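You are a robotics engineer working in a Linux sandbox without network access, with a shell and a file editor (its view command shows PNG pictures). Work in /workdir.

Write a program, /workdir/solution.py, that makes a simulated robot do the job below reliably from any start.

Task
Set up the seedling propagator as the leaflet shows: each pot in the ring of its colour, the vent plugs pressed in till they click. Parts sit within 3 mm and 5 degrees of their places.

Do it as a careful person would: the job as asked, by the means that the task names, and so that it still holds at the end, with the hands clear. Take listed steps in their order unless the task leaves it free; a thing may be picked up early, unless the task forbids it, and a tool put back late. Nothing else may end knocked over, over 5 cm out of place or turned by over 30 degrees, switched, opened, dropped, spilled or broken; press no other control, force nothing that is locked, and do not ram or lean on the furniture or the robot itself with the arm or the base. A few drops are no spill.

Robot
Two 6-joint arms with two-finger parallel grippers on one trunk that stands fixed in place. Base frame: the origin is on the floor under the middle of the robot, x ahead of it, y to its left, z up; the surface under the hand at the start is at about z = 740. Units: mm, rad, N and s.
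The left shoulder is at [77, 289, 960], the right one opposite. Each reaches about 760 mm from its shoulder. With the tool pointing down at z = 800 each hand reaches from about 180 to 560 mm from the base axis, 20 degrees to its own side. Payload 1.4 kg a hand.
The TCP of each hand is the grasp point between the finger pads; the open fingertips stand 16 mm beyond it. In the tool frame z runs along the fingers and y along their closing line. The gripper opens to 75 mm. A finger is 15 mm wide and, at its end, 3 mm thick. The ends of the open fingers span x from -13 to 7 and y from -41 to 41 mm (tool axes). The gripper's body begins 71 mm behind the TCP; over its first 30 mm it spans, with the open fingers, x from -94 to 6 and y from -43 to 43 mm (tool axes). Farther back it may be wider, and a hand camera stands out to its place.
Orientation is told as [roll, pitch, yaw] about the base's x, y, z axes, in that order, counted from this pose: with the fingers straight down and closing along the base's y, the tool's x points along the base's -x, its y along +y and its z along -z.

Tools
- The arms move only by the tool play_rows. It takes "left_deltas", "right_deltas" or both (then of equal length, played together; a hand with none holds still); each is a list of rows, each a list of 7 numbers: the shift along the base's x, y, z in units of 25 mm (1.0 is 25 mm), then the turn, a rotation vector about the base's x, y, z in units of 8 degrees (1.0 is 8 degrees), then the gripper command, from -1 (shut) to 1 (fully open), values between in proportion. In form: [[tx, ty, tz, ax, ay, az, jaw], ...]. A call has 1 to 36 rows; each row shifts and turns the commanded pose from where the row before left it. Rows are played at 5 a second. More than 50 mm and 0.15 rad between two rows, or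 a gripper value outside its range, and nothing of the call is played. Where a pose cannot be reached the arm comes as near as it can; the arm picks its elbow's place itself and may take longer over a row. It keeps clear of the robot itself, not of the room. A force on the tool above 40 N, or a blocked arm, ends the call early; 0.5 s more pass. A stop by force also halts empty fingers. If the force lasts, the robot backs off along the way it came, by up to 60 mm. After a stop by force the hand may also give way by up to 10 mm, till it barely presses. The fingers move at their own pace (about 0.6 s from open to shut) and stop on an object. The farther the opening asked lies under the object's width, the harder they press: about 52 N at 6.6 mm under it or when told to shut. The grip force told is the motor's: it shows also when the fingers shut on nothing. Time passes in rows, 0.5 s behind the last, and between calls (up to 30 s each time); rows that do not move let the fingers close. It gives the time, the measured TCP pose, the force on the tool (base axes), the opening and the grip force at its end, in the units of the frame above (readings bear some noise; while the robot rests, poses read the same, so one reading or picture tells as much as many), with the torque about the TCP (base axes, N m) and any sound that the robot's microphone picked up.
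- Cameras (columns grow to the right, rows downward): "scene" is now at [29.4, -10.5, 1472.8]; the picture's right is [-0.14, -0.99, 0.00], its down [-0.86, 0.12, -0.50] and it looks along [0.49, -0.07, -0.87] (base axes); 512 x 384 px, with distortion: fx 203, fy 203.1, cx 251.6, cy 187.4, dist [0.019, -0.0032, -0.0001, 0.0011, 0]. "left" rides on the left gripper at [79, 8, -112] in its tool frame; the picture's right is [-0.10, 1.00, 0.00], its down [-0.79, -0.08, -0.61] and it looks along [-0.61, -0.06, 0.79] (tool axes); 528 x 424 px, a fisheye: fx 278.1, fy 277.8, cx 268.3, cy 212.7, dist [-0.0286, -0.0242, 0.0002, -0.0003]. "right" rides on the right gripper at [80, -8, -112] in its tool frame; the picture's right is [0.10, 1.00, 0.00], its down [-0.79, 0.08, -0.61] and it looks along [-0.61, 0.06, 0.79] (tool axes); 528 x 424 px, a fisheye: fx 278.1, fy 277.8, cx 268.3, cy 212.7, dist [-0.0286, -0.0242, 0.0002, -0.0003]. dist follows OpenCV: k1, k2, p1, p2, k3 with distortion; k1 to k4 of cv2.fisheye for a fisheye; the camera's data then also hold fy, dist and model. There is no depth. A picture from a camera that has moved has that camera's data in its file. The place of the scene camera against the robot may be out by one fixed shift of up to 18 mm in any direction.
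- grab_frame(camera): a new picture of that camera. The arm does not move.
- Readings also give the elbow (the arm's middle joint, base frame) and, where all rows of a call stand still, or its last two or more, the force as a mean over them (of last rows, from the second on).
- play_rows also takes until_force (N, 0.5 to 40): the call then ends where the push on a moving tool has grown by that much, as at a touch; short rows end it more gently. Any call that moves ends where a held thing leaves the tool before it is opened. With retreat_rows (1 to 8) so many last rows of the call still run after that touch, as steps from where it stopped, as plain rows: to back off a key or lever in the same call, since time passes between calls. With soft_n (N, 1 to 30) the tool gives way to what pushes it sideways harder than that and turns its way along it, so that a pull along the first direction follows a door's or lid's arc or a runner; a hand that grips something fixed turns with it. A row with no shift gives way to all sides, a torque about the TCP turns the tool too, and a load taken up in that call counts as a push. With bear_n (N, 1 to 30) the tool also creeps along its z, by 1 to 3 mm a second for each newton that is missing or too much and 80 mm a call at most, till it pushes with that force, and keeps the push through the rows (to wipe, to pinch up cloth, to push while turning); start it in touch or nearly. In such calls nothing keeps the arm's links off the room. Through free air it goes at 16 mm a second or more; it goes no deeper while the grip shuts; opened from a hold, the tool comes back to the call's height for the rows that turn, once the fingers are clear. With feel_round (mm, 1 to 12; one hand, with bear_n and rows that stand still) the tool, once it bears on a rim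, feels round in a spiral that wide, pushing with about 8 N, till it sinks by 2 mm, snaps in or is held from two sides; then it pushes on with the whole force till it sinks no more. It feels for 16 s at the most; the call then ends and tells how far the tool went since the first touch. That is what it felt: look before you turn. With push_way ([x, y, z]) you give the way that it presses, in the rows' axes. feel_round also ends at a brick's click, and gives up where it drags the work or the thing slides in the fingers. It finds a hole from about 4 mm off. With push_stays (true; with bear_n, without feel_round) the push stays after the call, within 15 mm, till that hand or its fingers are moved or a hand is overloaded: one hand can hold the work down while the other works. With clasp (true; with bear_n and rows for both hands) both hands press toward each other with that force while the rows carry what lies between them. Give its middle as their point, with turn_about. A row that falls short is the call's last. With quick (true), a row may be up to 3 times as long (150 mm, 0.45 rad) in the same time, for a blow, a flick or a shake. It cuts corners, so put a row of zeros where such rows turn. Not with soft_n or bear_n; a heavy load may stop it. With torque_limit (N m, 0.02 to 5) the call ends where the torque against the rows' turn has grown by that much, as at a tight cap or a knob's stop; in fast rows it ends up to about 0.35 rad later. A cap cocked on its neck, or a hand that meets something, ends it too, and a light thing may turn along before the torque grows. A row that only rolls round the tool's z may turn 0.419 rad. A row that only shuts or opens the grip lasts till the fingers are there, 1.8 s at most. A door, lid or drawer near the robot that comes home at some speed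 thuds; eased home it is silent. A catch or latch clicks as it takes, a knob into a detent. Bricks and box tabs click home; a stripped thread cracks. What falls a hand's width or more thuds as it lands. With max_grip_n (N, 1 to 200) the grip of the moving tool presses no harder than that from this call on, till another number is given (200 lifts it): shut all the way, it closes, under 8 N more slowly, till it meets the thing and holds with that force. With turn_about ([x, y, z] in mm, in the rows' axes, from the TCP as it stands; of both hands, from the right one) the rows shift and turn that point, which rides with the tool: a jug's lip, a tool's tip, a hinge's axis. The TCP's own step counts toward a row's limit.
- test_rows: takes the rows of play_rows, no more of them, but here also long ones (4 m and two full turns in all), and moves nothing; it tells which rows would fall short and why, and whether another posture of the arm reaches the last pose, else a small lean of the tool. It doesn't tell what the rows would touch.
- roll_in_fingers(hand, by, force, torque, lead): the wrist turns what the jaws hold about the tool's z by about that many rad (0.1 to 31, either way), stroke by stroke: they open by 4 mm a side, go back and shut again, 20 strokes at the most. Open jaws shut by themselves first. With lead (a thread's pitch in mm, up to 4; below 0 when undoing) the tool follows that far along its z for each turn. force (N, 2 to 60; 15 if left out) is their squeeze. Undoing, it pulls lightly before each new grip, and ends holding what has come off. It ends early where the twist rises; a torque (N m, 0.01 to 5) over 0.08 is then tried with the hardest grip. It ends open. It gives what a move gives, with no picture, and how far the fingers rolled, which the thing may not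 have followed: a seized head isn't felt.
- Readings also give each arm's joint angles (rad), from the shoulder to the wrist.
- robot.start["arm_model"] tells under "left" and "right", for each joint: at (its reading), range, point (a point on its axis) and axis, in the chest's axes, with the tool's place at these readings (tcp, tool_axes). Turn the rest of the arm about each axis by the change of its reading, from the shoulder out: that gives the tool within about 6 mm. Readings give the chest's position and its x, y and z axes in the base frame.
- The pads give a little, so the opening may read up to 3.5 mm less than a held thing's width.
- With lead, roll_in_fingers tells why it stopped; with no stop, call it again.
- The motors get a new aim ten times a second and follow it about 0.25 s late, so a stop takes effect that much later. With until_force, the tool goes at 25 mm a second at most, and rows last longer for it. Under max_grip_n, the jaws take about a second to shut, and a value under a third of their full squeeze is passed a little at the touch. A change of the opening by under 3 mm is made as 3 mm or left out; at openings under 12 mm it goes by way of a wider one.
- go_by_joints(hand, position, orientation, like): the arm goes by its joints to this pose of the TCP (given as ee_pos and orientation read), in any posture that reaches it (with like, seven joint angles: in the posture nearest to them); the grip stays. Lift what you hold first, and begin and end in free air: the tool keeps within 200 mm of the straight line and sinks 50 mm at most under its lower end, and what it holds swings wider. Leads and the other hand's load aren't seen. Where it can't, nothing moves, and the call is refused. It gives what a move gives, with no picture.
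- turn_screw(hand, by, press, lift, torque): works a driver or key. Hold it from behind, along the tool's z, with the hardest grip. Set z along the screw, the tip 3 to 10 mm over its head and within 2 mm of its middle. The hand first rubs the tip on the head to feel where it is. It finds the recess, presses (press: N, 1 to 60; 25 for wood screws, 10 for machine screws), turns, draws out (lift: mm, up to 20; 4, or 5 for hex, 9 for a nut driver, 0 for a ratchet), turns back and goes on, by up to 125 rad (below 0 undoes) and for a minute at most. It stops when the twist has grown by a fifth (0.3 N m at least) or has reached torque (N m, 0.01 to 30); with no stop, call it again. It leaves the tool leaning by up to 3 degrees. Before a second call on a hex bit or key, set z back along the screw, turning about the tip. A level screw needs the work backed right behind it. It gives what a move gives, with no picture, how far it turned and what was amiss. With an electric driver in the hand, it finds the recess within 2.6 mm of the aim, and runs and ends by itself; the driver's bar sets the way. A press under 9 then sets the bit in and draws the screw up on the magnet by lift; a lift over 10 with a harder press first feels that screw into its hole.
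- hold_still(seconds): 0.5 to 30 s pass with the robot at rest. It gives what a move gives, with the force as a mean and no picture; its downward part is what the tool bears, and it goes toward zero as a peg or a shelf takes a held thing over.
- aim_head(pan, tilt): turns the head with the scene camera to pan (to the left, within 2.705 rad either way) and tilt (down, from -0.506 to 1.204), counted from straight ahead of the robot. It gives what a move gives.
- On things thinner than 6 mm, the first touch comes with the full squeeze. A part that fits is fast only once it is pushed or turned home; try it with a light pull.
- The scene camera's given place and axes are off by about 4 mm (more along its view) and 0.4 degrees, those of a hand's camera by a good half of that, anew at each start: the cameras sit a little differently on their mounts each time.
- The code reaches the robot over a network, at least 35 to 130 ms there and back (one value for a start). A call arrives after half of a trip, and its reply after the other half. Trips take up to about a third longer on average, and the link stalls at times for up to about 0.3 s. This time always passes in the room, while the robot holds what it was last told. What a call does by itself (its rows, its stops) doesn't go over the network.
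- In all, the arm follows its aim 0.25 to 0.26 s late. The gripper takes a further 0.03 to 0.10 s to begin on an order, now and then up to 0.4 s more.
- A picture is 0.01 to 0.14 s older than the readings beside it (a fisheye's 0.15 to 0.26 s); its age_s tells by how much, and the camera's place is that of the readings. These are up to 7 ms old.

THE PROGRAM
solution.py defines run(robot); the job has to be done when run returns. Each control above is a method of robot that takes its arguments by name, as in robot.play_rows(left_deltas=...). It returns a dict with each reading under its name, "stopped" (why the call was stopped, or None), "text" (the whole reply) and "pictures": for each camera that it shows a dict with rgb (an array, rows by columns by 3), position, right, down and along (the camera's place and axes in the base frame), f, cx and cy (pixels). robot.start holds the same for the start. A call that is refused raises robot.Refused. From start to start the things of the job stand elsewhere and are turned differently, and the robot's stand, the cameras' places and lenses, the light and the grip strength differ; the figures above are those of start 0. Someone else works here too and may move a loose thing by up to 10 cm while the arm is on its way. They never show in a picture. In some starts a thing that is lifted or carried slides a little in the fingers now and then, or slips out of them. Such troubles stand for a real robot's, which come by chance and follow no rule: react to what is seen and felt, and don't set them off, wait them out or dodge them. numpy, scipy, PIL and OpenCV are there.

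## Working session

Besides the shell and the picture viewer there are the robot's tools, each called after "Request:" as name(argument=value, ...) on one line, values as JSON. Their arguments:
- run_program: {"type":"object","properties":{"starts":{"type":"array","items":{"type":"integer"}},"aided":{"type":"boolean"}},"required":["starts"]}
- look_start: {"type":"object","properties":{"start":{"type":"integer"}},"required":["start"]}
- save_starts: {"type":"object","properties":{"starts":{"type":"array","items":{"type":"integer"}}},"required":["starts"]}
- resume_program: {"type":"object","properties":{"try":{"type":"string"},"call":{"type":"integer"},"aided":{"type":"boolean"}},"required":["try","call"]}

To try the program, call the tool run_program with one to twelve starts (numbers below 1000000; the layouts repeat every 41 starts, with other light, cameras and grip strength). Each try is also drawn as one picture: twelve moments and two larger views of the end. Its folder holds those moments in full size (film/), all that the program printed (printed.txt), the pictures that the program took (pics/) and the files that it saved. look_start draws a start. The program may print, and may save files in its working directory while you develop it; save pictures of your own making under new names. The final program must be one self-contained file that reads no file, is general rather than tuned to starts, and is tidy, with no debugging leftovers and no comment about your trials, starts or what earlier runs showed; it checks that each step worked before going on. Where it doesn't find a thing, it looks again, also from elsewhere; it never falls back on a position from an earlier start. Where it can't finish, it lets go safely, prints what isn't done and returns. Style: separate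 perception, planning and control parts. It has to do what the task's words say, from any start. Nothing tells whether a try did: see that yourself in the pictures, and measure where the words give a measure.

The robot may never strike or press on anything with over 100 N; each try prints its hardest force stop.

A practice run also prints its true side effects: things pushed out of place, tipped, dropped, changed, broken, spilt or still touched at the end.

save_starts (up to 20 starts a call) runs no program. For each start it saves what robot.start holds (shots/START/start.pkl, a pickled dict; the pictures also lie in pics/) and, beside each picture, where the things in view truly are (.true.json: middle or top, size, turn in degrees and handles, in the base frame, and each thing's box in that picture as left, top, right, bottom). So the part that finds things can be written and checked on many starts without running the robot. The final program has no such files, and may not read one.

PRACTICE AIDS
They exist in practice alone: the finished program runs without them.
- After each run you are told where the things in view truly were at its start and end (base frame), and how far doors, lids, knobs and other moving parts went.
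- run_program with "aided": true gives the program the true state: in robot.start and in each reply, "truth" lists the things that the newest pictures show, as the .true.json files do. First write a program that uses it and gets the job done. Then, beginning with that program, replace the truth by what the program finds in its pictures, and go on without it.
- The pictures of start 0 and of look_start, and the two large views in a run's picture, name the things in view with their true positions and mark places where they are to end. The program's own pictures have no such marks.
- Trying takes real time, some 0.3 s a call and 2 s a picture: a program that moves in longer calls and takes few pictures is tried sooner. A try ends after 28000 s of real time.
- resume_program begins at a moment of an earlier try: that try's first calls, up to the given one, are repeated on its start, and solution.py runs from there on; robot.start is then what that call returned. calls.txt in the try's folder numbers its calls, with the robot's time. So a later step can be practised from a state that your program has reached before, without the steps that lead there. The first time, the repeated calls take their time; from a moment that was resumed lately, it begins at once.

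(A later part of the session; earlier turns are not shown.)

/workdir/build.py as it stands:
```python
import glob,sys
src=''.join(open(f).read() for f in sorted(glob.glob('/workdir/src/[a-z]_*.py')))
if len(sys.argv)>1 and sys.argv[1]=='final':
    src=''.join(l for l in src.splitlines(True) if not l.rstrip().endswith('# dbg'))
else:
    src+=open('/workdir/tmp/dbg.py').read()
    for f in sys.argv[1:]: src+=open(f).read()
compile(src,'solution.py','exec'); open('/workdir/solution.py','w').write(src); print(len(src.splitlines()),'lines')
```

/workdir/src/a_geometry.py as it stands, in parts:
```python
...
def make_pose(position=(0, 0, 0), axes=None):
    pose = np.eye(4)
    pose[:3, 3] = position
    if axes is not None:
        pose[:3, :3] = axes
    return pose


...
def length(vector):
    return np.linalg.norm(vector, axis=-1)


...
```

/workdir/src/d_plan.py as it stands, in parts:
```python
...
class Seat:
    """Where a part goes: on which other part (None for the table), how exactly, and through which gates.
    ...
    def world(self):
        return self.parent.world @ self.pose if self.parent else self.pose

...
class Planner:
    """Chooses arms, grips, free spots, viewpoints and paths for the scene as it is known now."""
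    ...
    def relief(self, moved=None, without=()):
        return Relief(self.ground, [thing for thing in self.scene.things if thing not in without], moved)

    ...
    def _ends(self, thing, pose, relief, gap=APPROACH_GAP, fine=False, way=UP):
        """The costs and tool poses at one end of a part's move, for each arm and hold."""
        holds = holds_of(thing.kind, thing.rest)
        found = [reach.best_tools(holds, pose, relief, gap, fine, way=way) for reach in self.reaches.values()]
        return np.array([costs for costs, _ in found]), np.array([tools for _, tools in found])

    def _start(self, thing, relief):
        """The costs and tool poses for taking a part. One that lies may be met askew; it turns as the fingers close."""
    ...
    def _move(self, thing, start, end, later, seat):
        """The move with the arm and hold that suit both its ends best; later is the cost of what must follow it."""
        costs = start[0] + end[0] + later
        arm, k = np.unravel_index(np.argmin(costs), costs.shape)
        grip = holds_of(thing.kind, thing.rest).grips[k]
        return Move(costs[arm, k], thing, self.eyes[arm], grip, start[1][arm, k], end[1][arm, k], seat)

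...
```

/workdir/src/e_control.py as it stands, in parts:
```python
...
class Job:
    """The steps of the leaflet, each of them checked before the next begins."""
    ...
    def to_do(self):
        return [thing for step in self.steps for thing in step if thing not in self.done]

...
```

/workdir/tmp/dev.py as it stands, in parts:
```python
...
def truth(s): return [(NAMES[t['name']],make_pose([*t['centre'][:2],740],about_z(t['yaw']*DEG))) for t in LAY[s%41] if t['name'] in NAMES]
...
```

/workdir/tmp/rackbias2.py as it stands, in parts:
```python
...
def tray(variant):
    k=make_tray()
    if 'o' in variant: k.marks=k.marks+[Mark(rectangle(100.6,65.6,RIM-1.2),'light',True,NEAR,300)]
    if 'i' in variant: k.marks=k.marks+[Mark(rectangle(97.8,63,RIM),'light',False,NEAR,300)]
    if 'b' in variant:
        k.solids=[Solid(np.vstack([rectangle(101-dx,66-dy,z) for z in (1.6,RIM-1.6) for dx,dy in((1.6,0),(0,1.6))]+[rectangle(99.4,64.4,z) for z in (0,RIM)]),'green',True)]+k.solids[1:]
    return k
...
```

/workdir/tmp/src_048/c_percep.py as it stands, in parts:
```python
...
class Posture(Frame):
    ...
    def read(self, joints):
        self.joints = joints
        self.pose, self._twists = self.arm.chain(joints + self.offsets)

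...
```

Request:
run_program(starts=[77,118,272], aided=true)

```text
start 77: the program ran to its end; ended at 987 s after 564 calls; force stops 0; side effects: none; picture: runs/054_start77/film.png
truly, at the start (base frame, mm): green water tray middle [356.0, -42.0, 757.0], turned -18.0 degrees; grey pot rack middle [525.0, -403.0, 762.0], turned 153.0 degrees; clear dome middle [344.0, 205.0, 790.0], turned 172.0 degrees; orange seedling pot middle [207.0, -320.0, 774.0], turned 129.0 degrees; white seedling pot middle [280.0, -341.0, 773.0], turned -87.0 degrees; blue seedling pot middle [306.0, -444.0, 774.0], turned -175.0 degrees; yellow seedling pot middle [255.0, -246.0, 773.0], turned 0.0 degrees; black gauge tube middle [200.0, 146.0, 762.0], turned -97.0 degrees; orange float middle [308.0, 84.0, 773.0], turned 59.0 degrees; red vent plug middle [506.0, -86.0, 750.0], turned 177.0 degrees; red vent plug middle [232.0, 317.0, 750.0], turned -111.0 degrees; sealed seedling dish middle [295.0, 370.0, 748.0], turned 90.0 degrees; moss brick middle [415.0, 370.0, 748.0], turned -2.0 degrees
truly, at the end (base frame, mm): green water tray middle [356.0, -42.0, 757.0], turned -18.0 degrees; grey pot rack middle [355.0, -42.0, 766.0], turned 161.0 degrees; clear dome middle [355.0, -42.0, 816.0], turned 162.0 degrees; orange seedling pot middle [417.0, -35.0, 778.0], turned -144.0 degrees; white seedling pot middle [312.0, 0.0, 777.0], turned 165.0 degrees; blue seedling pot middle [399.0, -85.0, 778.0], turned -88.0 degrees; yellow seedling pot middle [295.0, -49.0, 777.0], turned -32.0 degrees; black gauge tube middle [354.0, -42.0, 766.0], turned -132.0 degrees; orange float middle [354.0, -41.0, 781.0], turned 55.0 degrees; red vent plug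 middle [407.0, -59.0, 848.0], turned 174.0 degrees; red vent plug middle [303.0, -24.0, 848.0], turned 141.0 degrees; white seedling box right front ear middle [267.0, 463.0, 741.0], turned to -0.0 degrees (shut 90.0, open 0.0); sealed seedling dish middle [295.0, 370.0, 748.0], turned 90.0 degrees; white seedling box right side middle [356.0, 463.0, 741.0], turned to 0.0 degrees (shut 90.0, open 0.0); white seedling box inner wall middle [222.0, 570.0, 741.0], turned to 0.0 degrees (shut 90.0, open 0.0); white seedling box wall top middle [245.0, 570.0, 741.0], turned to -0.0 degrees (shut 90.0, open 0.0)
truly, parts that move: white seedling box right front ear turns from 90 (shut) to 0 (open) degrees: -0 at the start, -0 to -0 on the way, -0 at the end; white seedling box right side turns from 90 (shut) to 0 (open) degrees: 0 at the start, 0 to 0 on the way, 0 at the end; white seedling box inner wall turns from 90 (shut) to 0 (open) degrees: 0 at the start, 0 to 0 on the way, 0 at the end; white seedling box wall top turns from 90 (shut) to 0 (open) degrees: -0 at the start, -0 to -0 on the way, -0 at the end; white seedling box right back ear turns from 90 (shut) to 0 (open) degrees: 0 at the start, 0 to 0 on the way, 0 at the end; white seedling box right lid wing turns from 90 (shut) to 0 (open) degrees: 0 at the start, 0 to 0 on the way, 0 at the end
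Trying again: the right arm was stopped (the held thing left the tool).
The propagator is set up.

start 118: the program ran to its end; ended at 902 s after 532 calls; force stops 0; side effects: none; picture: runs/054_start118/film.png
truly, at the start (base frame, mm): green water tray middle [356.0, -42.0, 757.0], turned -18.0 degrees; grey pot rack middle [525.0, -403.0, 762.0], turned 153.0 degrees; clear dome middle [344.0, 205.0, 790.0], turned 172.0 degrees; orange seedling pot middle [207.0, -320.0, 774.0], turned 129.0 degrees; white seedling pot middle [280.0, -341.0, 773.0], turned -87.0 degrees; blue seedling pot middle [306.0, -444.0, 774.0], turned -175.0 degrees; yellow seedling pot middle [255.0, -246.0, 773.0], turned 0.0 degrees; black gauge tube middle [200.0, 146.0, 762.0], turned -97.0 degrees; orange float middle [308.0, 84.0, 773.0], turned 59.0 degrees; red vent plug middle [506.0, -86.0, 750.0], turned 177.0 degrees; red vent plug middle [232.0, 317.0, 750.0], turned -111.0 degrees; sealed seedling dish middle [295.0, 370.0, 748.0], turned 90.0 degrees; propagator leaflet middle [704.0, -65.0, 873.0], turned -86.0 degrees; moss brick middle [415.0, 370.0, 748.0], turned -2.0 degrees; white seedling box right front ear middle [267.0, 463.0, 741.0], turned to -0.0 degrees (shut 90.0, open 0.0)
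truly, at the end (base frame, mm): green water tray middle [356.0, -42.0, 757.0], turned -18.0 degrees; grey pot rack middle [356.0, -42.0, 766.0], turned 162.0 degrees; clear dome middle [356.0, -42.0, 816.0], turned 161.0 degrees; orange seedling pot middle [418.0, -34.0, 778.0], turned -145.0 degrees; white seedling pot middle [311.0, 2.0, 777.0], turned -105.0 degrees; blue seedling pot middle [400.0, -85.0, 778.0], turned -165.0 degrees; yellow seedling pot middle [295.0, -49.0, 777.0], turned -18.0 degrees; black gauge tube middle [356.0, -42.0, 766.0], turned -141.0 degrees; orange float middle [356.0, -43.0, 781.0], turned 57.0 degrees; red vent plug middle [408.0, -60.0, 848.0], turned -142.0 degrees; red vent plug middle [303.0, -25.0, 848.0], turned 140.0 degrees; white seedling box right front ear middle [267.0, 463.0, 741.0], turned to -0.0 degrees (shut 90.0, open 0.0); sealed seedling dish middle [295.0, 370.0, 748.0], turned 90.0 degrees; white seedling box right side middle [356.0, 463.0, 741.0], turned to 0.0 degrees (shut 90.0, open 0.0); white seedling box inner wall middle [222.0, 570.0, 741.0], turned to 0.0 degrees (shut 90.0, open 0.0); white seedling box wall top middle [245.0, 570.0, 741.0], turned to -0.0 degrees (shut 90.0, open 0.0)
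truly, parts that move: white seedling box right front ear turns from 90 (shut) to 0 (open) degrees: -0 at the start, -0 to -0 on the way, -0 at the end; white seedling box right side turns from 90 (shut) to 0 (open) degrees: 0 at the start, 0 to 0 on the way, 0 at the end; white seedling box inner wall turns from 90 (shut) to 0 (open) degrees: 0 at the start, 0 to 0 on the way, 0 at the end; white seedling box wall top turns from 90 (shut) to 0 (open) degrees: -0 at the start, -0 to -0 on the way, -0 at the end; white seedling box right back ear turns from 90 (shut) to 0 (open) degrees: 0 at the start, 0 to 0 on the way, 0 at the end; white seedling box right lid wing turns from 90 (shut) to 0 (open) degrees: 0 at the start, 0 to 0 on the way, 0 at the end
Trying again: the blue pot is not where it was.
The propagator is set up.

start 272: the program ran to its end; ended at 972 s after 581 calls; force stops 0; side effects: none; picture: runs/054_start272/film.png
truly, at the start (base frame, mm): green water tray middle [566.0, -205.0, 757.0], turned -77.0 degrees; grey pot rack middle [743.0, -514.0, 762.0], turned 34.0 degrees; clear dome middle [656.0, 73.0, 790.0], turned 91.0 degrees; orange seedling pot middle [508.0, -475.0, 774.0], turned -8.0 degrees; white seedling pot middle [555.0, -397.0, 773.0], turned 20.0 degrees; blue seedling pot middle [427.0, -378.0, 774.0], turned 126.0 degrees; yellow seedling pot middle [699.0, -298.0, 773.0], turned -10.0 degrees; black gauge tube middle [448.0, 129.0, 762.0], turned 169.0 degrees; orange float middle [455.0, -62.0, 773.0], turned 104.0 degrees; red vent plug middle [401.0, -168.0, 750.0], turned -45.0 degrees; red vent plug middle [402.0, 74.0, 750.0], turned -113.0 degrees; white seedling box inner wall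 middle [372.0, 470.0, 741.0], turned to 0.0 degrees (shut 90.0, open 0.0); white seedling box wall top middle [395.0, 470.0, 741.0], turned to -0.0 degrees (shut 90.0, open 0.0); white seedling box right front ear middle [417.0, 363.0, 741.0], turned to -0.0 degrees (shut 90.0, open 0.0); white seedling box front wall middle [419.0, 470.0, 741.0], turned to -0.0 degrees (shut 90.0, open 0.0); sealed seedling dish middle [445.0, 270.0, 748.0], turned 90.0 degrees
truly, at the end (base frame, mm): green water tray middle [566.0, -205.0, 757.0], turned -77.0 degrees; grey pot rack middle [566.0, -204.0, 766.0], turned 104.0 degrees; clear dome middle [566.0, -206.0, 816.0], turned 103.0 degrees; orange seedling pot middle [606.0, -253.0, 778.0], turned -10.0 degrees; white seedling pot middle [579.0, -142.0, 777.0], turned 32.0 degrees; blue seedling pot middle [552.0, -264.0, 778.0], turned 110.0 degrees; yellow seedling pot middle [526.0, -157.0, 777.0], turned -42.0 degrees; black gauge tube middle [566.0, -204.0, 766.0], turned 153.0 degrees; orange float middle [567.0, -203.0, 781.0], turned 102.0 degrees; red vent plug middle [554.0, -152.0, 848.0], turned -32.0 degrees; red vent plug middle [579.0, -259.0, 848.0], turned -175.0 degrees; white seedling box inner wall middle [372.0, 470.0, 741.0], turned to 0.0 degrees (shut 90.0, open 0.0); white seedling box wall top middle [395.0, 470.0, 741.0], turned to -0.0 degrees (shut 90.0, open 0.0); white seedling box front wall middle [419.0, 470.0, 741.0], turned to -0.0 degrees (shut 90.0, open 0.0); white seedling box right front ear middle [417.0, 363.0, 741.0], turned to -0.0 degrees (shut 90.0, open 0.0); white seedling box left front ear middle [417.0, 577.0, 741.0], turned to -0.0 degrees (shut 90.0, open 0.0)
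truly, parts that move: white seedling box inner wall turns from 90 (shut) to 0 (open) degrees: 0 at the start, 0 to 0 on the way, 0 at the end; white seedling box wall top turns from 90 (shut) to 0 (open) degrees: -0 at the start, -0 to -0 on the way, -0 at the end; white seedling box right front ear turns from 90 (shut) to 0 (open) degrees: -0 at the start, -0 to -0 on the way, -0 at the end; white seedling box front wall turns from 90 (shut) to 0 (open) degrees: -0 at the start, -0 to -0 on the way, -0 at the end; white seedling box left front ear turns from 90 (shut) to 0 (open) degrees: -0 at the start, -0 to -0 on the way, -0 at the end; white seedling box right side turns from 90 (shut) to 0 (open) degrees: 0 at the start, 0 to 0 on the way, 0 at the end; white seedling box right back ear turns from 90 (shut) to 0 (open) degrees: 0 at the start, 0 to 0 on the way, 0 at the end; white seedling box right lid wing turns from 90 (shut) to 0 (open) degrees: 0 at the start, 0 to 0 on the way, 0 at the end
Trying again: the right arm was stopped (the held thing left the tool).
The propagator is set up.
```

```bash
cd /workdir && export OMP_NUM_THREADS=1 OPENBLAS_NUM_THREADS=1; python tmp/sum.py 054 | cut -c1-170; python tmp/final.py 054; wc -l tmp/z2.txt; grep -v " OK " tmp/z2.txt; awk '/ OK /{for(i=1;i<=NF;i++) if($i=="OK" && $(i+1)>=15) print}' tmp/z2.txt
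```

```text
054_start118 
    66 rack r7/15(0.2) .... d4.32 . d2.05 r1.87 ok 
   166 float r12/10(3.1)> r1.73 
   206 tube l22/-30(8.7)> r1.29 
   259 tube l22/10(0.3) .... d0.77 r0.58 ok 
   327 float r12/10(0.0) . d1.24 r1.54 ok 
   393 blue pot r42/10(0.2) AGAIN [the blue pot is not where it was] S:blue reloc 
   412 blue pot r42/10(0.2) . d1.14 r1.56 ok 
   466 white pot r42/15(0.2) . d1.92 r1.22 ok 
   531 yellow pot r42/10(0.2) .. d1.71 r2.14 ok 
   587 orange pot r42/-10(4.4) . d3.08 r1.44 ok S:rack 
   670 dome l47/10(0.0) .... d1.45 r1.31 ok 
   747 plug r28/10(0.0) AGAIN .. d0.85 P9 r0.86 ok 
   809 plug l28/-10(1.3) .... d1.59 P12 r0.4 ok S:dome END 901.9
054_start272 
    58 white pot r42/15(3.2)> r1.93 
   116 rack r16/50(20.1)> AGAIN r3.94 S:rack 
   175 rack r7/25(0.6) T:'stopped in row 31 (right hand): the held thing left the tool; the commanded [the right arm was stopped (the held thing left the tool)] S:rack RF
   234 rack r7/5(1.4) ..... d1.58 r1.45 ok 
   316 tube r22/30(2.1) ... d1.61 r0.88 ok 
   375 float r12/15(0.3) .... d1.4 r2.01 ok 
   467 yellow pot r42/40(4.4) ... d1.19 r2.4 ok 
   526 blue pot r42/10(0.2) . d2.38 r3.36 ok 
   577 white pot r42/20(0.7) . d1.73 r1.68 ok 
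   642 orange pot r42/20(0.6) .. d1.14 r1.27 ok S:rack 
   713 dome l13/45(9.8)> r0.83 
   760 dome r13/30(2.7) ..... d1.96 r0.65 ok 
   845 plug r28/20(0.4) .... d0.83 P9 r1.18 ok 
   909 plug r28/20(0.4) . d0.89 P9 r1.22 ok S:dome END 972.0
054_start77 
    65 rack r7/15(0.2) .... d4.03 . d1.83 r1.66 ok 
   165 float l12/10(3.1)> r2.07 
   210 tube l22/-30(8.8)> r3.24 
   251 tube l22/10(0.3) . d0.66 r0.77 ok 
   301 float l12/10(0.0) .. d1.75 r1.59 ok 
   362 blue pot r42/10(0.2) . d1.28 r1.11 ok 
   417 yellow pot r42/10(0.2) .. d1.16 r2.85 ok 
   478 white pot r42/10(0.2) T:'stopped in row 11 (right hand): the held thing left the tool; the commanded [the right arm was stopped (the held thing left the tool)] S:w
   528 orange pot r42/-10(4.3) . d1.77 r1.7 ok 
   592 white pot r42/-74(11.4) r2.38 
   650 white pot r42/-50(5.8)> r1.62 
   701 white pot r42/10(0.3) .. d1.35 r1.25 ok S:rack 
   790 dome l47/10(0.0) .. d2.38 r1.75 ok 
   840 plug r28/10(0.2) . d0.69 P6 r1.21 ok 
   899 plug l28/-10(1.2) ... d1.59 P9 r0.67 ok S:dome END 987.0
054_start118 rack 0.0 dome 0.0 tube 0.0/0.0 t0 float 1.0/1.0 t0 y 1.5/1.5 t0 w 1.0/1.0 t0 b 0.9/0.9 t0 o 0.5/0.5 t0
054_start272 rack 1.0 dome 1.0 tube 0.0/1.0 t0 float 1.4/2.2 t0 y 0.8/1.2 t0 w 1.2/2.5 t0 b 1.6/1.7 t0 o 1.2/1.2 t0
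054_start77 rack 1.0 dome 1.0 tube 1.0/2.0 t0 float 1.0/2.2 t0 y 1.8/1.5 t0 w 2.1/1.3 t0 b 0.8/1.9 t0 o 0.4/1.5 t0
76 tmp/z2.txt
1030 5 float [423. 150.] OK 17 tr:r10/20(30.0)> bl:r42/10(3.2)> ye:r42/10(3.5)> ra:r26/45(6.8)> pl:l28/20(3.4)> do:l13/55(10.8)> pl:l28/20(4.2)>
1040 15 tube [439. 173.] OK 15 tr:l10/25(18.6)> ra:r26/35(11.5)> bl:r42/10(4.1)> or:r42/35(4.9)> pl:l28/35(5.4)>
```

```bash
cd /workdir && export OMP_NUM_THREADS=1 OPENBLAS_NUM_THREADS=1 && cat > tmp/exp_cover.py <<'E'

_next_move = Job.next_move
_before = Planner.before_covering
def next_move(self):
    pl = self.place.planner
    far = self.tray.world[0, 3] > 430
    if not hasattr(self, 'staged') and self.to_do[0].kind.name == 'tube':
        self.staged = True
        spot = make_pose([600, -91, 740] if far else [264, 15, 740])
        plug = min(self.plugs, key=lambda p: length(p.world[:3, 3] - spot[:3, 3])); rel = pl.relief(plug)
        m = pl._move(plug, pl._start(plug, rel), pl._ends(plug, spot, rel), 0, Seat(None, spot))
        if np.isfinite(m.cost): return m
        print('staging impossible')
    Planner.before_covering = (lambda *a: None) if far and self.latest is not self.dome and not self.snapped else _before
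    return _next_move(self)
Job.next_move = next_move
E
python build.py tmp/exp_cover.py; cat tmp/z0.txt | head -0; python - <<'E'
exec(open('/workdir/tmp/fuzzlib.py').read())
print([(n,p[:2,3]) for n,p in truth(11)])
E
```

```text
2407 lines
[('tray', array([356., -50.])), ('rack', array([ 519., -300.])), ('dome', array([412., 202.])), ('orange pot', array([496., -10.])), ('white pot', array([ 322., -306.])), ('blue pot', array([ 236., -248.])), ('yellow pot', array([ 229., -155.])), ('tube', array([230., 226.])), ('float', array([272., 114.])), ('plug', array([219.,  73.])), ('plug', array([228., 298.]))]
```

Request:
run_program(starts=[341,339], aided=true)

```text
start 341: the program ran to its end; ended at 1267 s after 741 calls; force stops 0; side effects: none; picture: runs/055_start341/film.png
truly, at the start (base frame, mm): green water tray middle [469.0, -133.0, 757.0], turned -145.0 degrees; grey pot rack middle [700.0, -217.0, 762.0], turned -106.0 degrees; clear dome middle [624.0, 114.0, 790.0], turned 11.0 degrees; orange seedling pot middle [394.0, -462.0, 774.0], turned -4.0 degrees; white seedling pot middle [738.0, -369.0, 773.0], turned -36.0 degrees; blue seedling pot middle [460.0, -324.0, 774.0], turned -12.0 degrees; yellow seedling pot middle [559.0, -341.0, 773.0], turned 32.0 degrees; black gauge tube middle [407.0, 163.0, 762.0], turned 4.0 degrees; orange float middle [386.0, 34.0, 773.0], turned 74.0 degrees; red vent plug middle [456.0, 142.0, 750.0], turned 51.0 degrees; red vent plug middle [629.0, 2.0, 750.0], turned -148.0 degrees; white seedling box right front ear middle [417.0, 413.0, 741.0], turned to -0.0 degrees (shut 90.0, open 0.0); white seedling box inner wall middle [372.0, 520.0, 741.0], turned to 0.0 degrees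 (shut 90.0, open 0.0); white seedling box wall top middle [395.0, 520.0, 741.0], turned to -0.0 degrees (shut 90.0, open 0.0); white seedling box front wall middle [419.0, 520.0, 741.0], turned to -0.0 degrees (shut 90.0, open 0.0); sealed seedling dish middle [445.0, 320.0, 748.0], turned 90.0 degrees
truly, at the end (base frame, mm): green water tray middle [468.0, -133.0, 757.0], turned -145.0 degrees; grey pot rack middle [469.0, -132.0, 766.0], turned -145.0 degrees; clear dome middle [467.0, -133.0, 816.0], turned -145.0 degrees; orange seedling pot middle [499.0, -78.0, 778.0], turned 106.0 degrees; white seedling pot middle [406.0, -142.0, 777.0], turned 43.0 degrees; blue seedling pot middle [531.0, -121.0, 778.0], turned -38.0 degrees; yellow seedling pot middle [439.0, -185.0, 777.0], turned -54.0 degrees; black gauge tube middle [468.0, -132.0, 766.0], turned -85.0 degrees; orange float middle [469.0, -132.0, 781.0], turned 50.0 degrees; red vent plug middle [422.0, -165.0, 848.0], turned -2.0 degrees; red vent plug middle [512.0, -102.0, 848.0], turned -144.0 degrees; white seedling box inner wall middle [372.0, 520.0, 741.0], turned to 0.0 degrees (shut 90.0, open 0.0); white seedling box wall top middle [395.0, 520.0, 741.0], turned to -0.0 degrees (shut 90.0, open 0.0); white seedling box right front ear middle [417.0, 413.0, 741.0], turned to -0.0 degrees (shut 90.0, open 0.0); white seedling box front wall middle [419.0, 520.0, 741.0], turned to -0.0 degrees (shut 90.0, open 0.0); sealed seedling dish middle [445.0, 320.0, 748.0], turned 90.0 degrees
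truly, parts that move: white seedling box right front ear turns from 90 (shut) to 0 (open) degrees: -0 at the start, -0 to -0 on the way, -0 at the end; white seedling box inner wall turns from 90 (shut) to 0 (open) degrees: 0 at the start, 0 to 0 on the way, 0 at the end; white seedling box wall top turns from 90 (shut) to 0 (open) degrees: -0 at the start, -0 to -0 on the way, -0 at the end; white seedling box front wall turns from 90 (shut) to 0 (open) degrees: -0 at the start, -0 to -0 on the way, -0 at the end; white seedling box right side turns from 90 (shut) to 0 (open) degrees: 0 at the start, 0 to 0 on the way, 0 at the end; white seedling box right back ear turns from 90 (shut) to 0 (open) degrees: 0 at the start, 0 to 0 on the way, 0 at the end; white seedling box left front ear turns from 90 (shut) to 0 (open) degrees: -0 at the start, -0 to -0 on the way, -0 at the end; white seedling box back wall turns from 90 (shut) to 0 (open) degrees: -0 at the start, -0 to -0 on the way, -0 at the end
Trying again: the plug is not where it was.
The propagator is set up.

start 339: the program ran to its end; ended at 1158 s after 618 calls; force stops 0; side effects: none; picture: runs/055_start339/film.png
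truly, at the start (base frame, mm): green water tray middle [356.0, -50.0, 757.0], turned -98.0 degrees; grey pot rack middle [519.0, -300.0, 762.0], turned 79.0 degrees; clear dome middle [412.0, 202.0, 790.0], turned -152.0 degrees; orange seedling pot middle [496.0, -10.0, 774.0], turned -53.0 degrees; white seedling pot middle [321.0, -306.0, 773.0], turned 144.0 degrees; blue seedling pot middle [236.0, -248.0, 774.0], turned -68.0 degrees; yellow seedling pot middle [229.0, -155.0, 773.0], turned 35.0 degrees; black gauge tube middle [230.0, 226.0, 762.0], turned -10.0 degrees; orange float middle [272.0, 114.0, 773.0], turned 87.0 degrees; red vent plug middle [219.0, 73.0, 750.0], turned 63.0 degrees; red vent plug middle [228.0, 297.0, 750.0], turned -137.0 degrees; sealed seedling dish middle [295.0, 420.0, 748.0], turned 90.0 degrees; moss brick middle [415.0, 420.0, 748.0], turned -2.0 degrees; white seedling box right side middle [356.0, 513.0, 741.0], turned to 0.0 degrees (shut 90.0, open 0.0); white seedling box right front ear middle [267.0, 513.0, 741.0], turned to -0.0 degrees (shut 90.0, open 0.0); white seedling box right back ear middle [443.0, 513.0, 741.0], turned to 0.0 degrees (shut 90.0, open 0.0)
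truly, at the end (base frame, mm): green water tray middle [355.0, -51.0, 757.0], turned -99.0 degrees; grey pot rack middle [356.0, -50.0, 766.0], turned 81.0 degrees; clear dome middle [354.0, -49.0, 816.0], turned -99.0 degrees; orange seedling pot middle [373.0, -110.0, 778.0], turned -106.0 degrees; white seedling pot middle [392.0, 0.0, 777.0], turned -119.0 degrees; blue seedling pot middle [321.0, -101.0, 778.0], turned -76.0 degrees; yellow seedling pot middle [337.0, 10.0, 777.0], turned -18.0 degrees; black gauge tube middle [355.0, -51.0, 766.0], turned 23.0 degrees; orange float middle [355.0, -52.0, 781.0], turned 63.0 degrees; red vent plug middle [346.0, -104.0, 848.0], turned 33.0 degrees; red vent plug middle [363.0, 5.0, 848.0], turned -40.0 degrees; sealed seedling dish middle [295.0, 420.0, 748.0], turned 90.0 degrees; white seedling box right front ear middle [267.0, 513.0, 741.0], turned to -0.0 degrees (shut 90.0, open 0.0); white seedling box right side middle [356.0, 513.0, 741.0], turned to 0.0 degrees (shut 90.0, open 0.0); moss brick middle [415.0, 420.0, 748.0], turned -2.0 degrees; white seedling box inner wall middle [222.0, 620.0, 741.0], turned to 0.0 degrees (shut 90.0, open 0.0)
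truly, parts that move: white seedling box right side turns from 90 (shut) to 0 (open) degrees: 0 at the start, 0 to 0 on the way, 0 at the end; white seedling box right front ear turns from 90 (shut) to 0 (open) degrees: -0 at the start, -0 to -0 on the way, -0 at the end; white seedling box right back ear turns from 90 (shut) to 0 (open) degrees: 0 at the start, 0 to 0 on the way, 0 at the end; white seedling box inner wall turns from 90 (shut) to 0 (open) degrees: 0 at the start, 0 to 0 on the way, 0 at the end; white seedling box right lid wing turns from 90 (shut) to 0 (open) degrees: 0 at the start, 0 to 0 on the way, 0 at the end
Trying again: the plug is not where it was.
Trying again: the tray is not where it was.
The propagator is set up.
```

```bash
cd /workdir && python tmp/sum.py 055 2>&1 | tail -60; ls runs | tail -5
```

```text
055_start339 
    66 rack r7/15(0.1) ... d4.75 . d1.42 r1.86 S:rack ok 
   182 plug l28/-10(4.8)> AGAIN [the plug is not where it was] S:plug reloc 
   216 tube l22/-5(2.2) .. d1.85 r2.05 ok 
   284 float r12/10(0.0) . d1.54 RF26/0.67/t0 r0.92 S:float ok 
   378 white pot r42/15(0.1) .. d3.21 r1.41 ok 
   453 yellow pot r42/-5(1.1) .. d1.82 RF38/0.58/t1 r1.86 S:yellow 
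   527 blue pot r42/0(0.7) . d1.19 r1.66 ok ok 
   589 orange pot r42/15(0.3) . d1.68 r1.36 ok S:rack 
   665 dome l13/10(0.1) .. d2.24 r1.52 ok 
   736 dome r13/10(3.4)> r1.66 
   793 dome r13/10(0.0) AGAIN [the tray is not where it was] r2.16 S:tray 
   861 plug r28/-5(4.4)> r0.7 
   914 dome r13/10(0.2) .. d1.38 r1.08 ok 
   986 plug r28/0(0.5) .... d6.43 . d1.3 P6 r0.56 ok 
  1068 plug l28/-10(1.4) ... d1.3 P6 r0.91 ok S:dome END 1158.4
055_start341 
   152 rack r7/35(2.9) ..... d3.83 . d6.06 ... d4.06 ... d2.48 r2.5 ok 
   298 plug r28/40(3.1)> r4.57 
   342 tube r22/25(1.2) .... d1.4 r1.25 ok 
   416 float r12/10(0.0) . d39.1 .... d0.89 r0.63 ok 
   484 orange pot r42/10(0.2) . d1.18 r2.14 ok 
   536 yellow pot r42/10(0.2) . d1.2 r2.43 ok 
   599 blue pot r42/10(0.2) .... d1.63 r2.27 ok 
   674 white pot r42/50(8.1)> AGAIN r1.87 
   724 white pot r42/10(0.3) . d1.87 r1.99 ok S:rack 
   789 dome l47/40(11.0)> r1.25 
   837 dome r13/45(6.8) .. d2.34 r1.47 ok 
   920 dome r47/10(3.4)> r1.26 
   972 plug r28/25(4.1)> r4.4 
  1018 dome r47/10(0.0) .... d2.38 r1.61 ok 
  1086 plug r28/30(1.5) AGAIN [the plug is not where it was] S:plug reloc 
  1119 plug r28/25(1.2) . RF89/0.74/t0 d2.56 P12 r0.7 ok 
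  1197 plug r28/20(0.8) . d0.82 P12 r1.16 ok S:dome END 1266.8
054_start118
054_start272
054_start77
055_start339
055_start341
```

```bash
cd /workdir && cat tmp/exp_cover.py; diff -r tmp/src_048 src | head -300
```

```text
_next_move = Job.next_move
_before = Planner.before_covering
def next_move(self):
    pl = self.place.planner
    far = self.tray.world[0, 3] > 430
    if not hasattr(self, 'staged') and self.to_do[0].kind.name == 'tube':
        self.staged = True
        spot = make_pose([600, -91, 740] if far else [264, 15, 740])
        plug = min(self.plugs, key=lambda p: length(p.world[:3, 3] - spot[:3, 3])); rel = pl.relief(plug)
        m = pl._move(plug, pl._start(plug, rel), pl._ends(plug, spot, rel), 0, Seat(None, spot))
        if np.isfinite(m.cost): return m
        print('staging impossible')
    Planner.before_covering = (lambda *a: None) if far and self.latest is not self.dome and not self.snapped else _before
    return _next_move(self)
Job.next_move = next_move
diff -r tmp/src_048/a_geometry.py src/a_geometry.py
15c15
< from scipy.spatial import ConvexHull
---
> from scipy.spatial import ConvexHull, KDTree
diff -r tmp/src_048/d_plan.py src/d_plan.py
309,315c309,310
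<     def _with_clearing(self, thing, plan):
<         """The move that a plan gives or, if it is much better without some small parts, a move of one of those."""
<         best = plan(self.relief(thing))
<         loose = [one for one in self.scene.things if one.kind.is_round and not one.parent and one is not thing]
<         if best.cost < 3 * CLEARING_COST or not loose:
<             return best
<         bare = plan(self.relief(thing, loose))
---
>     def _clearing(self, bare, others, limit):
>         """A move of one of the other parts out of the way of a bare move, which ignores them; None if it is no gain."""
317c312
<         footprint = carry(bare.seat.world, thing.rest.sole(8))
---
>         footprint = carry(bare.seat.world, bare.thing.rest.sole(8))
320,322c315,318
<         def room(kind, poses):
<             low = needed[needed[:, 2] < TABLE + kind.height + 3, :2]
<             return length(poses[..., None, :2, 3] - low).min(-1, initial=np.inf) - kind.vertices[:, 0].max()
---
>         def room(other, poses):
>             low = needed[needed[:, 2] < max(other.world[2, 3], TABLE) + other.kind.height + 3, :2]
>             sole = other.rest.sole(0) @ np.swapaxes(poses[..., :2, :3], -1, -2) + poses[..., None, :2, 3]
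>             return KDTree(low).query(sole)[0].min(-1)
324,327c320,321
<         blockers = [other for other in loose if room(other.kind, other.world) < 20]
<         cost = bare.cost + CLEARING_COST * len(blockers)
<         moves = []
<         for other in blockers if cost < best.cost else []:
---
>         blockers, moves = [other for other in others if room(other, other.world) < 20], []
>         for other in blockers if bare.cost + CLEARING_COST * len(blockers) < limit else []:
330,332c324,325
<             spots = spots[room(other.kind, spots) > 32]
<             moves.append(self._relay(other, self._start(other, relief), spots, relief, 0))
<         return cheapest(moves) if any(np.isfinite(move.cost) for move in moves) else best
---
>             moves.append(self._relay(other, self._start(other, relief), spots[room(other, spots) > 30], relief, 0))
>         return cheapest(moves) if any(np.isfinite(move.cost) for move in moves) else None
335,336c328,349
<         """The next move on a part's way to its seat."""
<         return self._with_clearing(thing, lambda relief: self._toward(thing, seat, relief))
---
>         """The next move on a part's way to its seat, or of a small part that hinders it or, if need be, of the dome."""
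>         best = self._toward(thing, seat, self.relief(thing))
>         others = [other for other in self.scene.things if other is not thing]
>         small = [other for other in others if other.kind.is_round and not other.parent]
>         dome = [other for other in others if other.kind.name == "dome"]
>         for cleared, bearable in ((small, 3 * CLEARING_COST), (small + dome, np.inf)):
>             if cleared and best.cost >= bearable:
>                 bare = self._toward(thing, seat, self.relief(thing, cleared))
>                 if move := self._clearing(bare, cleared, best.cost):
>                     return move
>         return best
> 
>     def before_covering(self, dome, seat, things):
>         """A move of one of some parts that would be hard to take with the dome on its seat, or None."""
>         for thing in things:
>             covered = Relief(self.ground, [*self.scene.things, Thing(dome.kind, pose=seat.world)], thing)
>             start = self._start(thing, self.relief(thing))
>             if self._start(thing, covered)[0].min() > start[0].min() + 2 * CLEARING_COST:
>                 move = self._relay(thing, start, covered.free_spots(thing.kind, thing.rest, 30), covered, 0)
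>                 if np.isfinite(move.cost):
>                     return move
>         return None
diff -r tmp/src_048/e_control.py src/e_control.py
358c358
<         tool = thing.world @ move.hold
---
>         tool, unsure = thing.world @ move.hold, self.scene.doubted | self.scene.faint | {thing}
370a371,372
>         if missed := [other for other in self.scene.doubted - unsure if not other.parent]:
>             raise Mishap(f"the {missed[0].kind.name} is not where it was")
548c550,551
<         self.tray, self.plugs, self.steps = tray, plugs, [[rack], [tube], [gauge], list(pots.values()), [dome], plugs]
---
>         self.tray, self.dome, self.plugs = tray, dome, plugs
>         self.steps = [[rack], [tube], [gauge], list(pots.values()), [dome], plugs]
590c593
<         covered = [thing for step in self.steps[:4] for thing in step] if self.steps[4][0] in self.done else []
---
>         covered = [thing for step in self.steps[:4] for thing in step] if self.dome in self.done else []
640a644,646
>         if things == [self.dome]:
>             if move := planner.before_covering(self.dome, self.seats[self.dome], self.to_do[1:]):
>                 return move
653a660
>         self.done.discard(thing)
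```

```bash
cd /workdir && sed -n 340,480p src/e_control.py
```

```text
        for hand in self.go_round(thing):
            track = self.look(hand, thing.root)[thing]
            if scene.reconsider(track, hand.shot) or track.convincing:
                return True
            if near_seat and scene.try_seat(thing, hand.shot, seat):
                return True
            shots.append(hand.shot)
            if scene.relocate(thing, shots):
                DBG.note("relocated", thing.kind.name, thing.world[:3, 3])  # dbg
                return True
            matches.append(track.match * (thing.parent is not None or track.in_view > 0.5))
        return bool(matches) and (max(matches) > 0.3 if thing.parent else np.median(matches) > 0.4)

    # Taking and putting

    def take(self, move):
        """Grips a part and lifts it."""
        hand, thing, grip = self.hands[move.eye], move.thing, move.grip
        tool, unsure = thing.world @ move.hold, self.scene.doubted | self.scene.faint | {thing}

        def miss(height):
            return lambda: raised(step_between(hand.tool, thing.world @ move.hold), height, move.way)

        def look(*shifted_things):
            tracks = self.look(hand, *shifted_things)
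            if self.scene.reconsider(tracks[thing], hand.shot):
                raise Mishap(f"the {thing.kind.name} rests otherwise than it seemed to")
            return tracks

        self.go_over(hand, tool, max(HOVER, SAFE_HEIGHT - tool[2, 3]), move.opening, move.way)
        self.expect(hand, thing, look(thing.root))
        if missed := [other for other in self.scene.doubted - unsure if not other.parent]:
            raise Mishap(f"the {missed[0].kind.name} is not where it was")
        for height, tolerance in ((grip.depth + 9, 2.5), (0, 1.6)):
            hand.settle(hand.eye.tool, miss(height), tolerance)
            if not look()[thing].good and self.look_again(hand)[thing].absent and thing not in self.scene.faint:
                raise Mishap(f"the {thing.kind.name} is not where it was")
        hand.settle(hand.eye.tool, miss(0), 1.0)
        DBG.note("grasp miss", miss(0)())  # dbg
        if length(miss(0)() * MISS_WEIGHTS) < 4:
            hand.set_jaw(0, max_grip_n=grip.squeeze)
        DBG.note("closed", hand.opening, grip.width)  # dbg
        if not -4.5 < hand.opening - grip.width < 1.5 + 3 * move.skew:
            hand.set_jaw(move.opening, max_grip_n=200)
            self.scene.doubted.add(thing)
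            raise Mishap(f"the fingers missed the {thing.kind.name}")
        pose = squeezed(thing, move.hold, hand.tool)
        self.scene.attach(thing, hand.eye.tool, IN_HAND + 6 * move.skew * SLIDING, pose)
        hand.move, hand.width, hand.clicked = move, hand.opening, False
        self.look(hand)
        hand.rise(20)
        self.check_load(hand)

    def put(self, hand, seat):
        """Sets the held part on a seat and lets go of it."""
        thing = hand.held

        def seating():
            cost, tool = self.planner.seating(hand.move, seat)
            if not np.isfinite(cost):
                raise Mishap(f"the {thing.kind.name} cannot be put down as it is held")
            return tool

        if seat.parent and not thing.kind.is_round:
            self.go_over(hand, self.planner.beside(hand.shot, thing, shifted(seating(), seat.hover * UP), seat.parent))
            self.expect(hand, seat.parent, self.check_load(hand, seat.parent))
        self.go_over(hand, seating(), seat.hover)
        self.come_near(hand, seat)
        if seat.gates:
            self.guide_in(hand, seat)
        else:
            hand.lower(thing, lambda: seat.miss(thing), -4)
            self.check_load(hand)
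        if seat.roomy:
            self.centre(hand, seat)
        self.let_go(hand, seat)
        if seat.parent and not thing.kind.is_round:
            self.look_over(thing, seat)

    def come_near(self, hand, seat):
        """Looks at the held part and its seat from where both show well, then goes most of the way down."""
        thing = hand.held
        if seat.parent and thing.kind.is_round:
            self.expect(hand, seat.parent, self.check_load(hand, seat.parent.root))
        else:
            self.check_load(hand)
        if seat.parent and thing in self.scene.doubted - self.scene.faint:
            raise Mishap(f"the {thing.kind.name} does not show in the hand")
        hand.settle(thing, lambda: raised(seat.miss(thing), seat.hover - 22), 2.5)

    def guide_in(self, hand, seat):
        """Lowers the held part through the seat's gates; where it catches it is lifted and tried a little aside.

        A large part that keeps catching on its last gate is left resting there, to be taken anew.
        """
        thing, gates, large = hand.held, seat.gates, not hand.held.kind.is_round
        ahead, lesson = hand.eye.bearing(seat), np.zeros(3)
        for tried, (along, across) in enumerate(PECKS, 1):
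            offset = along * ahead + across * np.cross(UP, ahead) + large * (lesson - LARGE_CREEP * ahead)
            offset /= max(length(offset) / 2.8, 1)

            def miss():
                step = seat.miss(thing)
                inside = ramp(gates[-1][0] + step[2], 4, 11)
                return step + np.r_[offset + inside * (seat.slack() - CREEP * ahead), 0, 0, 0]

            for (height, tolerance), (floor, _) in zip(gates, [*gates[1:], (-6, 0)]):
                self.line_up(hand, lambda: raised(miss(), height + 3), tolerance)
                hand.steer(thing, raised(miss(), height - 2.5), spare_shoulder=True, learn=False)
                DBG.note("entered", raised(miss(), height), hand.force)  # dbg
                if not hand.lower(thing, miss, floor + 3, height, 3 + 2.5 * tolerance):
                    break
            if not hand.clicked:
                self.check_load(hand)
            DBG.note("down", seat.miss(thing), "fault", seat.fault(thing), hand.force)  # dbg
            if hand.clicked or seat.has_taken(thing) and (not thing.kind.snaps or hand.press(thing)):
                return
            left, lesson = -seat.miss(thing)[2], seat.miss(thing)[:3] * [0.4, 0.4, 0]
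            if not large:
                hand.rise(seat.hover - left)
                self.scene.belief.loosen(thing, TURNING, PAD_MIDDLE)
                self.come_near(hand, seat)
            elif tried >= 4 and left < gates[-1][0] + 2:
                return
            else:
                gates = [gate for gate in seat.gates if gate[0] < left + 7] or seat.gates[-1:]
                hand.rise(gates[0][0] + 3 - left)
        raise Mishap(f"the {thing.kind.name} does not go in")

    def line_up(self, hand, miss, tolerance):
        """Steers and looks in turn till a picture shows the held part where it should be."""
        for _ in range(4):
            hand.settle(hand.held, miss, tolerance)
            self.look(hand)
            DBG.note("align", miss())  # dbg
            if length(miss() * MISS_WEIGHTS) < 1.4 * tolerance:
                return
        hand.settle(hand.held, miss, tolerance)

    def centre(self, hand, seat):
        """Eases the held part, which stands in its seat, to the middle of its place, just clear of the floor.
```

```bash
cd /workdir && grep -n -B8 -A10 "not where it was" runs/055_start339/dbg.txt | cut -c1-230 | head -90; grep -n -B8 -A8 "not where it was" runs/055_start341/dbg.txt | cut -c1-230
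```

```text
53- 182.5   #27 m3 rack 388/0.96 e[ 1.8  0.7 -0.3]y0.2t0.2/0
54- 182.5 DONE rack
55- 182.5 MOVE plug left w 28 tilt -10 cost 4.77 from [219.  75. 740.] to [264.  15. 740.] skew 0 cpu 73
56- 187.3   #28 m1 plug 33/0.97 e[0.8 1.  0. ]t0.0/0
57- 190.5   #29 m1 plug 107/0.00 e[-20.1  87.    0. ]t0.0/0
58- 190.5    refit 97/0.06/t0 48/0.00/t50 False
59- 193.0 AGAIN
60- 193.0   #30 m1 plug 107/0.00 e[-20.1  87.    0. ]t0.0/0
61: 193.0 MISHAP the plug is not where it was
62- 193.0 SEARCH plug
63- 215.7   #31 m4 plug 35/0.00 e[-20.1  86.9   0. ]t0.0/0
64- 215.7    refit 35/0.00/t0 30/0.00/t90 False
65- 215.7    sightings 0.70/[241. -12.]t0 0.46/[244. -21.]t50
66- 215.7 relocated plug [240.6 -11.6 740. ]
67- 215.7 MOVE tube left w 22 tilt -5 cost 2.2 from [230. 227. 740.] to [356. -50. 744.] skew 0 cpu 77
68- 234.8   #32 m4 tube 55/0.90 e[-0.7  1.3 -0. ]t0.0/0 rack 0/0.00 e[ 1.3  1.  -0. ]y0.4t0.1/0
69- 238.1   #33 m1 tube 76/0.88 e[-0.6  1.4 -0. ]t0.0/0 rack 0/0.00 e[ 1.3  1.  -0. ]y0.4t0.1/0
70- 240.4   #34 m1 tube 71/0.96 e[-0.4  1.4 -0. ]t0.0/0 rack 0/0.00 e[ 1.3  1.  -0. ]y0.4t0.1/0
71- 242.1 grasp miss [-0.4  0.6 -0.7][ 0.1 -0.1  0. ]
--
311- 802.0 grasp miss [-1.  -0.2 -0.1][-0.1  0.   0. ]
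312- 804.0 closed 13.6 13
313- 804.0   #115 m1 dome 468/0.90 e[ 3.2 -0.3  0.9]y-0.1t0.3/0 tray 39/1.00 e[ 2.3  0.9 -0. ]y0.5t0.0/0
314- 806.1   #116 m1 dome 468/0.87 e[2.5 0.3 1. ]y-0.0t0.3/0 tray 43/0.98 e[ 2.4  1.  -0. ]y0.5t0.0/0
315- 814.7   #117 m1 dome 468/0.70 e[ 3.1 -1.1 -0.2]y-0.3t0.4/0 tray 88/0.25 e[ 3.2  0.  -0. ]y0.5t0.0/0
316- 814.7    refit 468/0.70/t0 468/0.70/t0 False
317- 817.4 AGAIN
318- 817.4   #118 m1 dome 467/0.66 e[ 2.9 -0.3  0.2]y-0.3t0.4/0 tray 88/0.14 e[ 3.1 -0.  -0. ]y0.5t0.0/0
319: 817.4 MISHAP the tray is not where it was
320- 831.4   #119 m3 dome 467/0.54 e[2.9 2.1 1.9]y0.2t0.3/1 tray 1/0.00 e[ 2.8 -1.8 -0. ]y0.5t0.0/0
321- 831.4    refit 467/0.54/t0 467/0.54/t0 False
322- 835.3    lower 4.69 [ 1.8 -0.4 -4.4][-0.  -0.4  0.2] [ 0.3  1.1 -0.6]
323- 836.6    lower 1.19 [ 0.  -0.5 -1.6][-0.1  0.2  0.2] [0.5 1.2 0.5]
324- 837.8    lower -2.31 [-0.5 -0.6 -2.5][-0.2  0.6  0.2] [1.2 0.2 2.2]
325- 839.1    lower -4 [-0.4 -0.9 -1.4][-0.1  0.2  0.1] [-1.9 -0.5  3. ]
326- 839.1   #120 m5 dome 467/0.52 e[ 2.5 -0.2 -0.7]y-0.3t0.1/0 tray 3/0.00 e[ 2.9  0.4 -0. ]y0.7t0.0/0
327- 839.1    refit 467/0.52/t0 467/0.52/t0 False
328- 844.8   #121 m3 dome 494/0.54 e[ 2.3 -0.4 -0.2]y-0.2t0.3/0 tray 13/0.38 e[ 2.2  0.4 -0. ]y0.6t0.0/0
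329- 844.8 released [0.8 1.1 0.2][-0.3 -0.1  0.2] fault 2.16
443-1086.2 released [ 1.4  0.5 -0.1][-0.2 -0.3 -0. ] fault 1.61
444-1086.2 DONE dome
445-1086.2 MOVE plug right w 28 tilt 30 cost 1.47 from [460. 142. 740.] to [ 422. -167.  838.] skew 0 cpu 203
446-1094.0   #183 m1 plug 81/1.00 e[4.3 0.4 0. ]t0.0/0 dome 0/0.00 e[ 0.7 -2.5  0. ]y-0.6t0.0/0
447-1097.7   #184 m1 plug 110/0.01 e[ 76.3 -38.6   0. ]t0.0/0 dome 0/0.00 e[ 0.8 -2.5  0. ]y-0.6t0.0/0
448-1097.7    refit 108/0.01/t0 52/0.00/t50 False
449-1100.1 AGAIN
450-1100.1   #185 m1 plug 110/0.01 e[ 76.3 -38.6   0. ]t0.0/0 dome 0/0.00 e[ 0.7 -2.5  0. ]y-0.6t0.0/0
451:1100.1 MISHAP the plug is not where it was
452-1100.1 SEARCH plug
453-1119.1   #186 m4 plug 35/0.00 e[ 76.4 -38.7   0. ]t0.0/0
454-1119.1    refit 35/0.00/t0 30/0.00/t50 False
455-1119.1    sightings 0.71/[389. 181.]t0 0.42/[394. 175.]t50
456-1119.1 relocated plug [388.7 180.5 740. ]
457-1119.1 MOVE plug right w 28 tilt 25 cost 1.17 from [389. 181. 740.] to [ 422. -166.  838.] skew 0 cpu 206
458-1137.2   #187 m4 plug 38/1.00 e[4.  1.1 0. ]t0.0/0 dome 0/0.00 e[ 0.5 -1.6  0. ]y-0.5t0.0/0
459-1142.4   #188 m2 plug 117/0.98 e[ 3.3 -0.4  0. ]t0.0/0 dome 0/0.00 e[ 0.6 -1.6  0. ]y-0.5t0.0/0
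```

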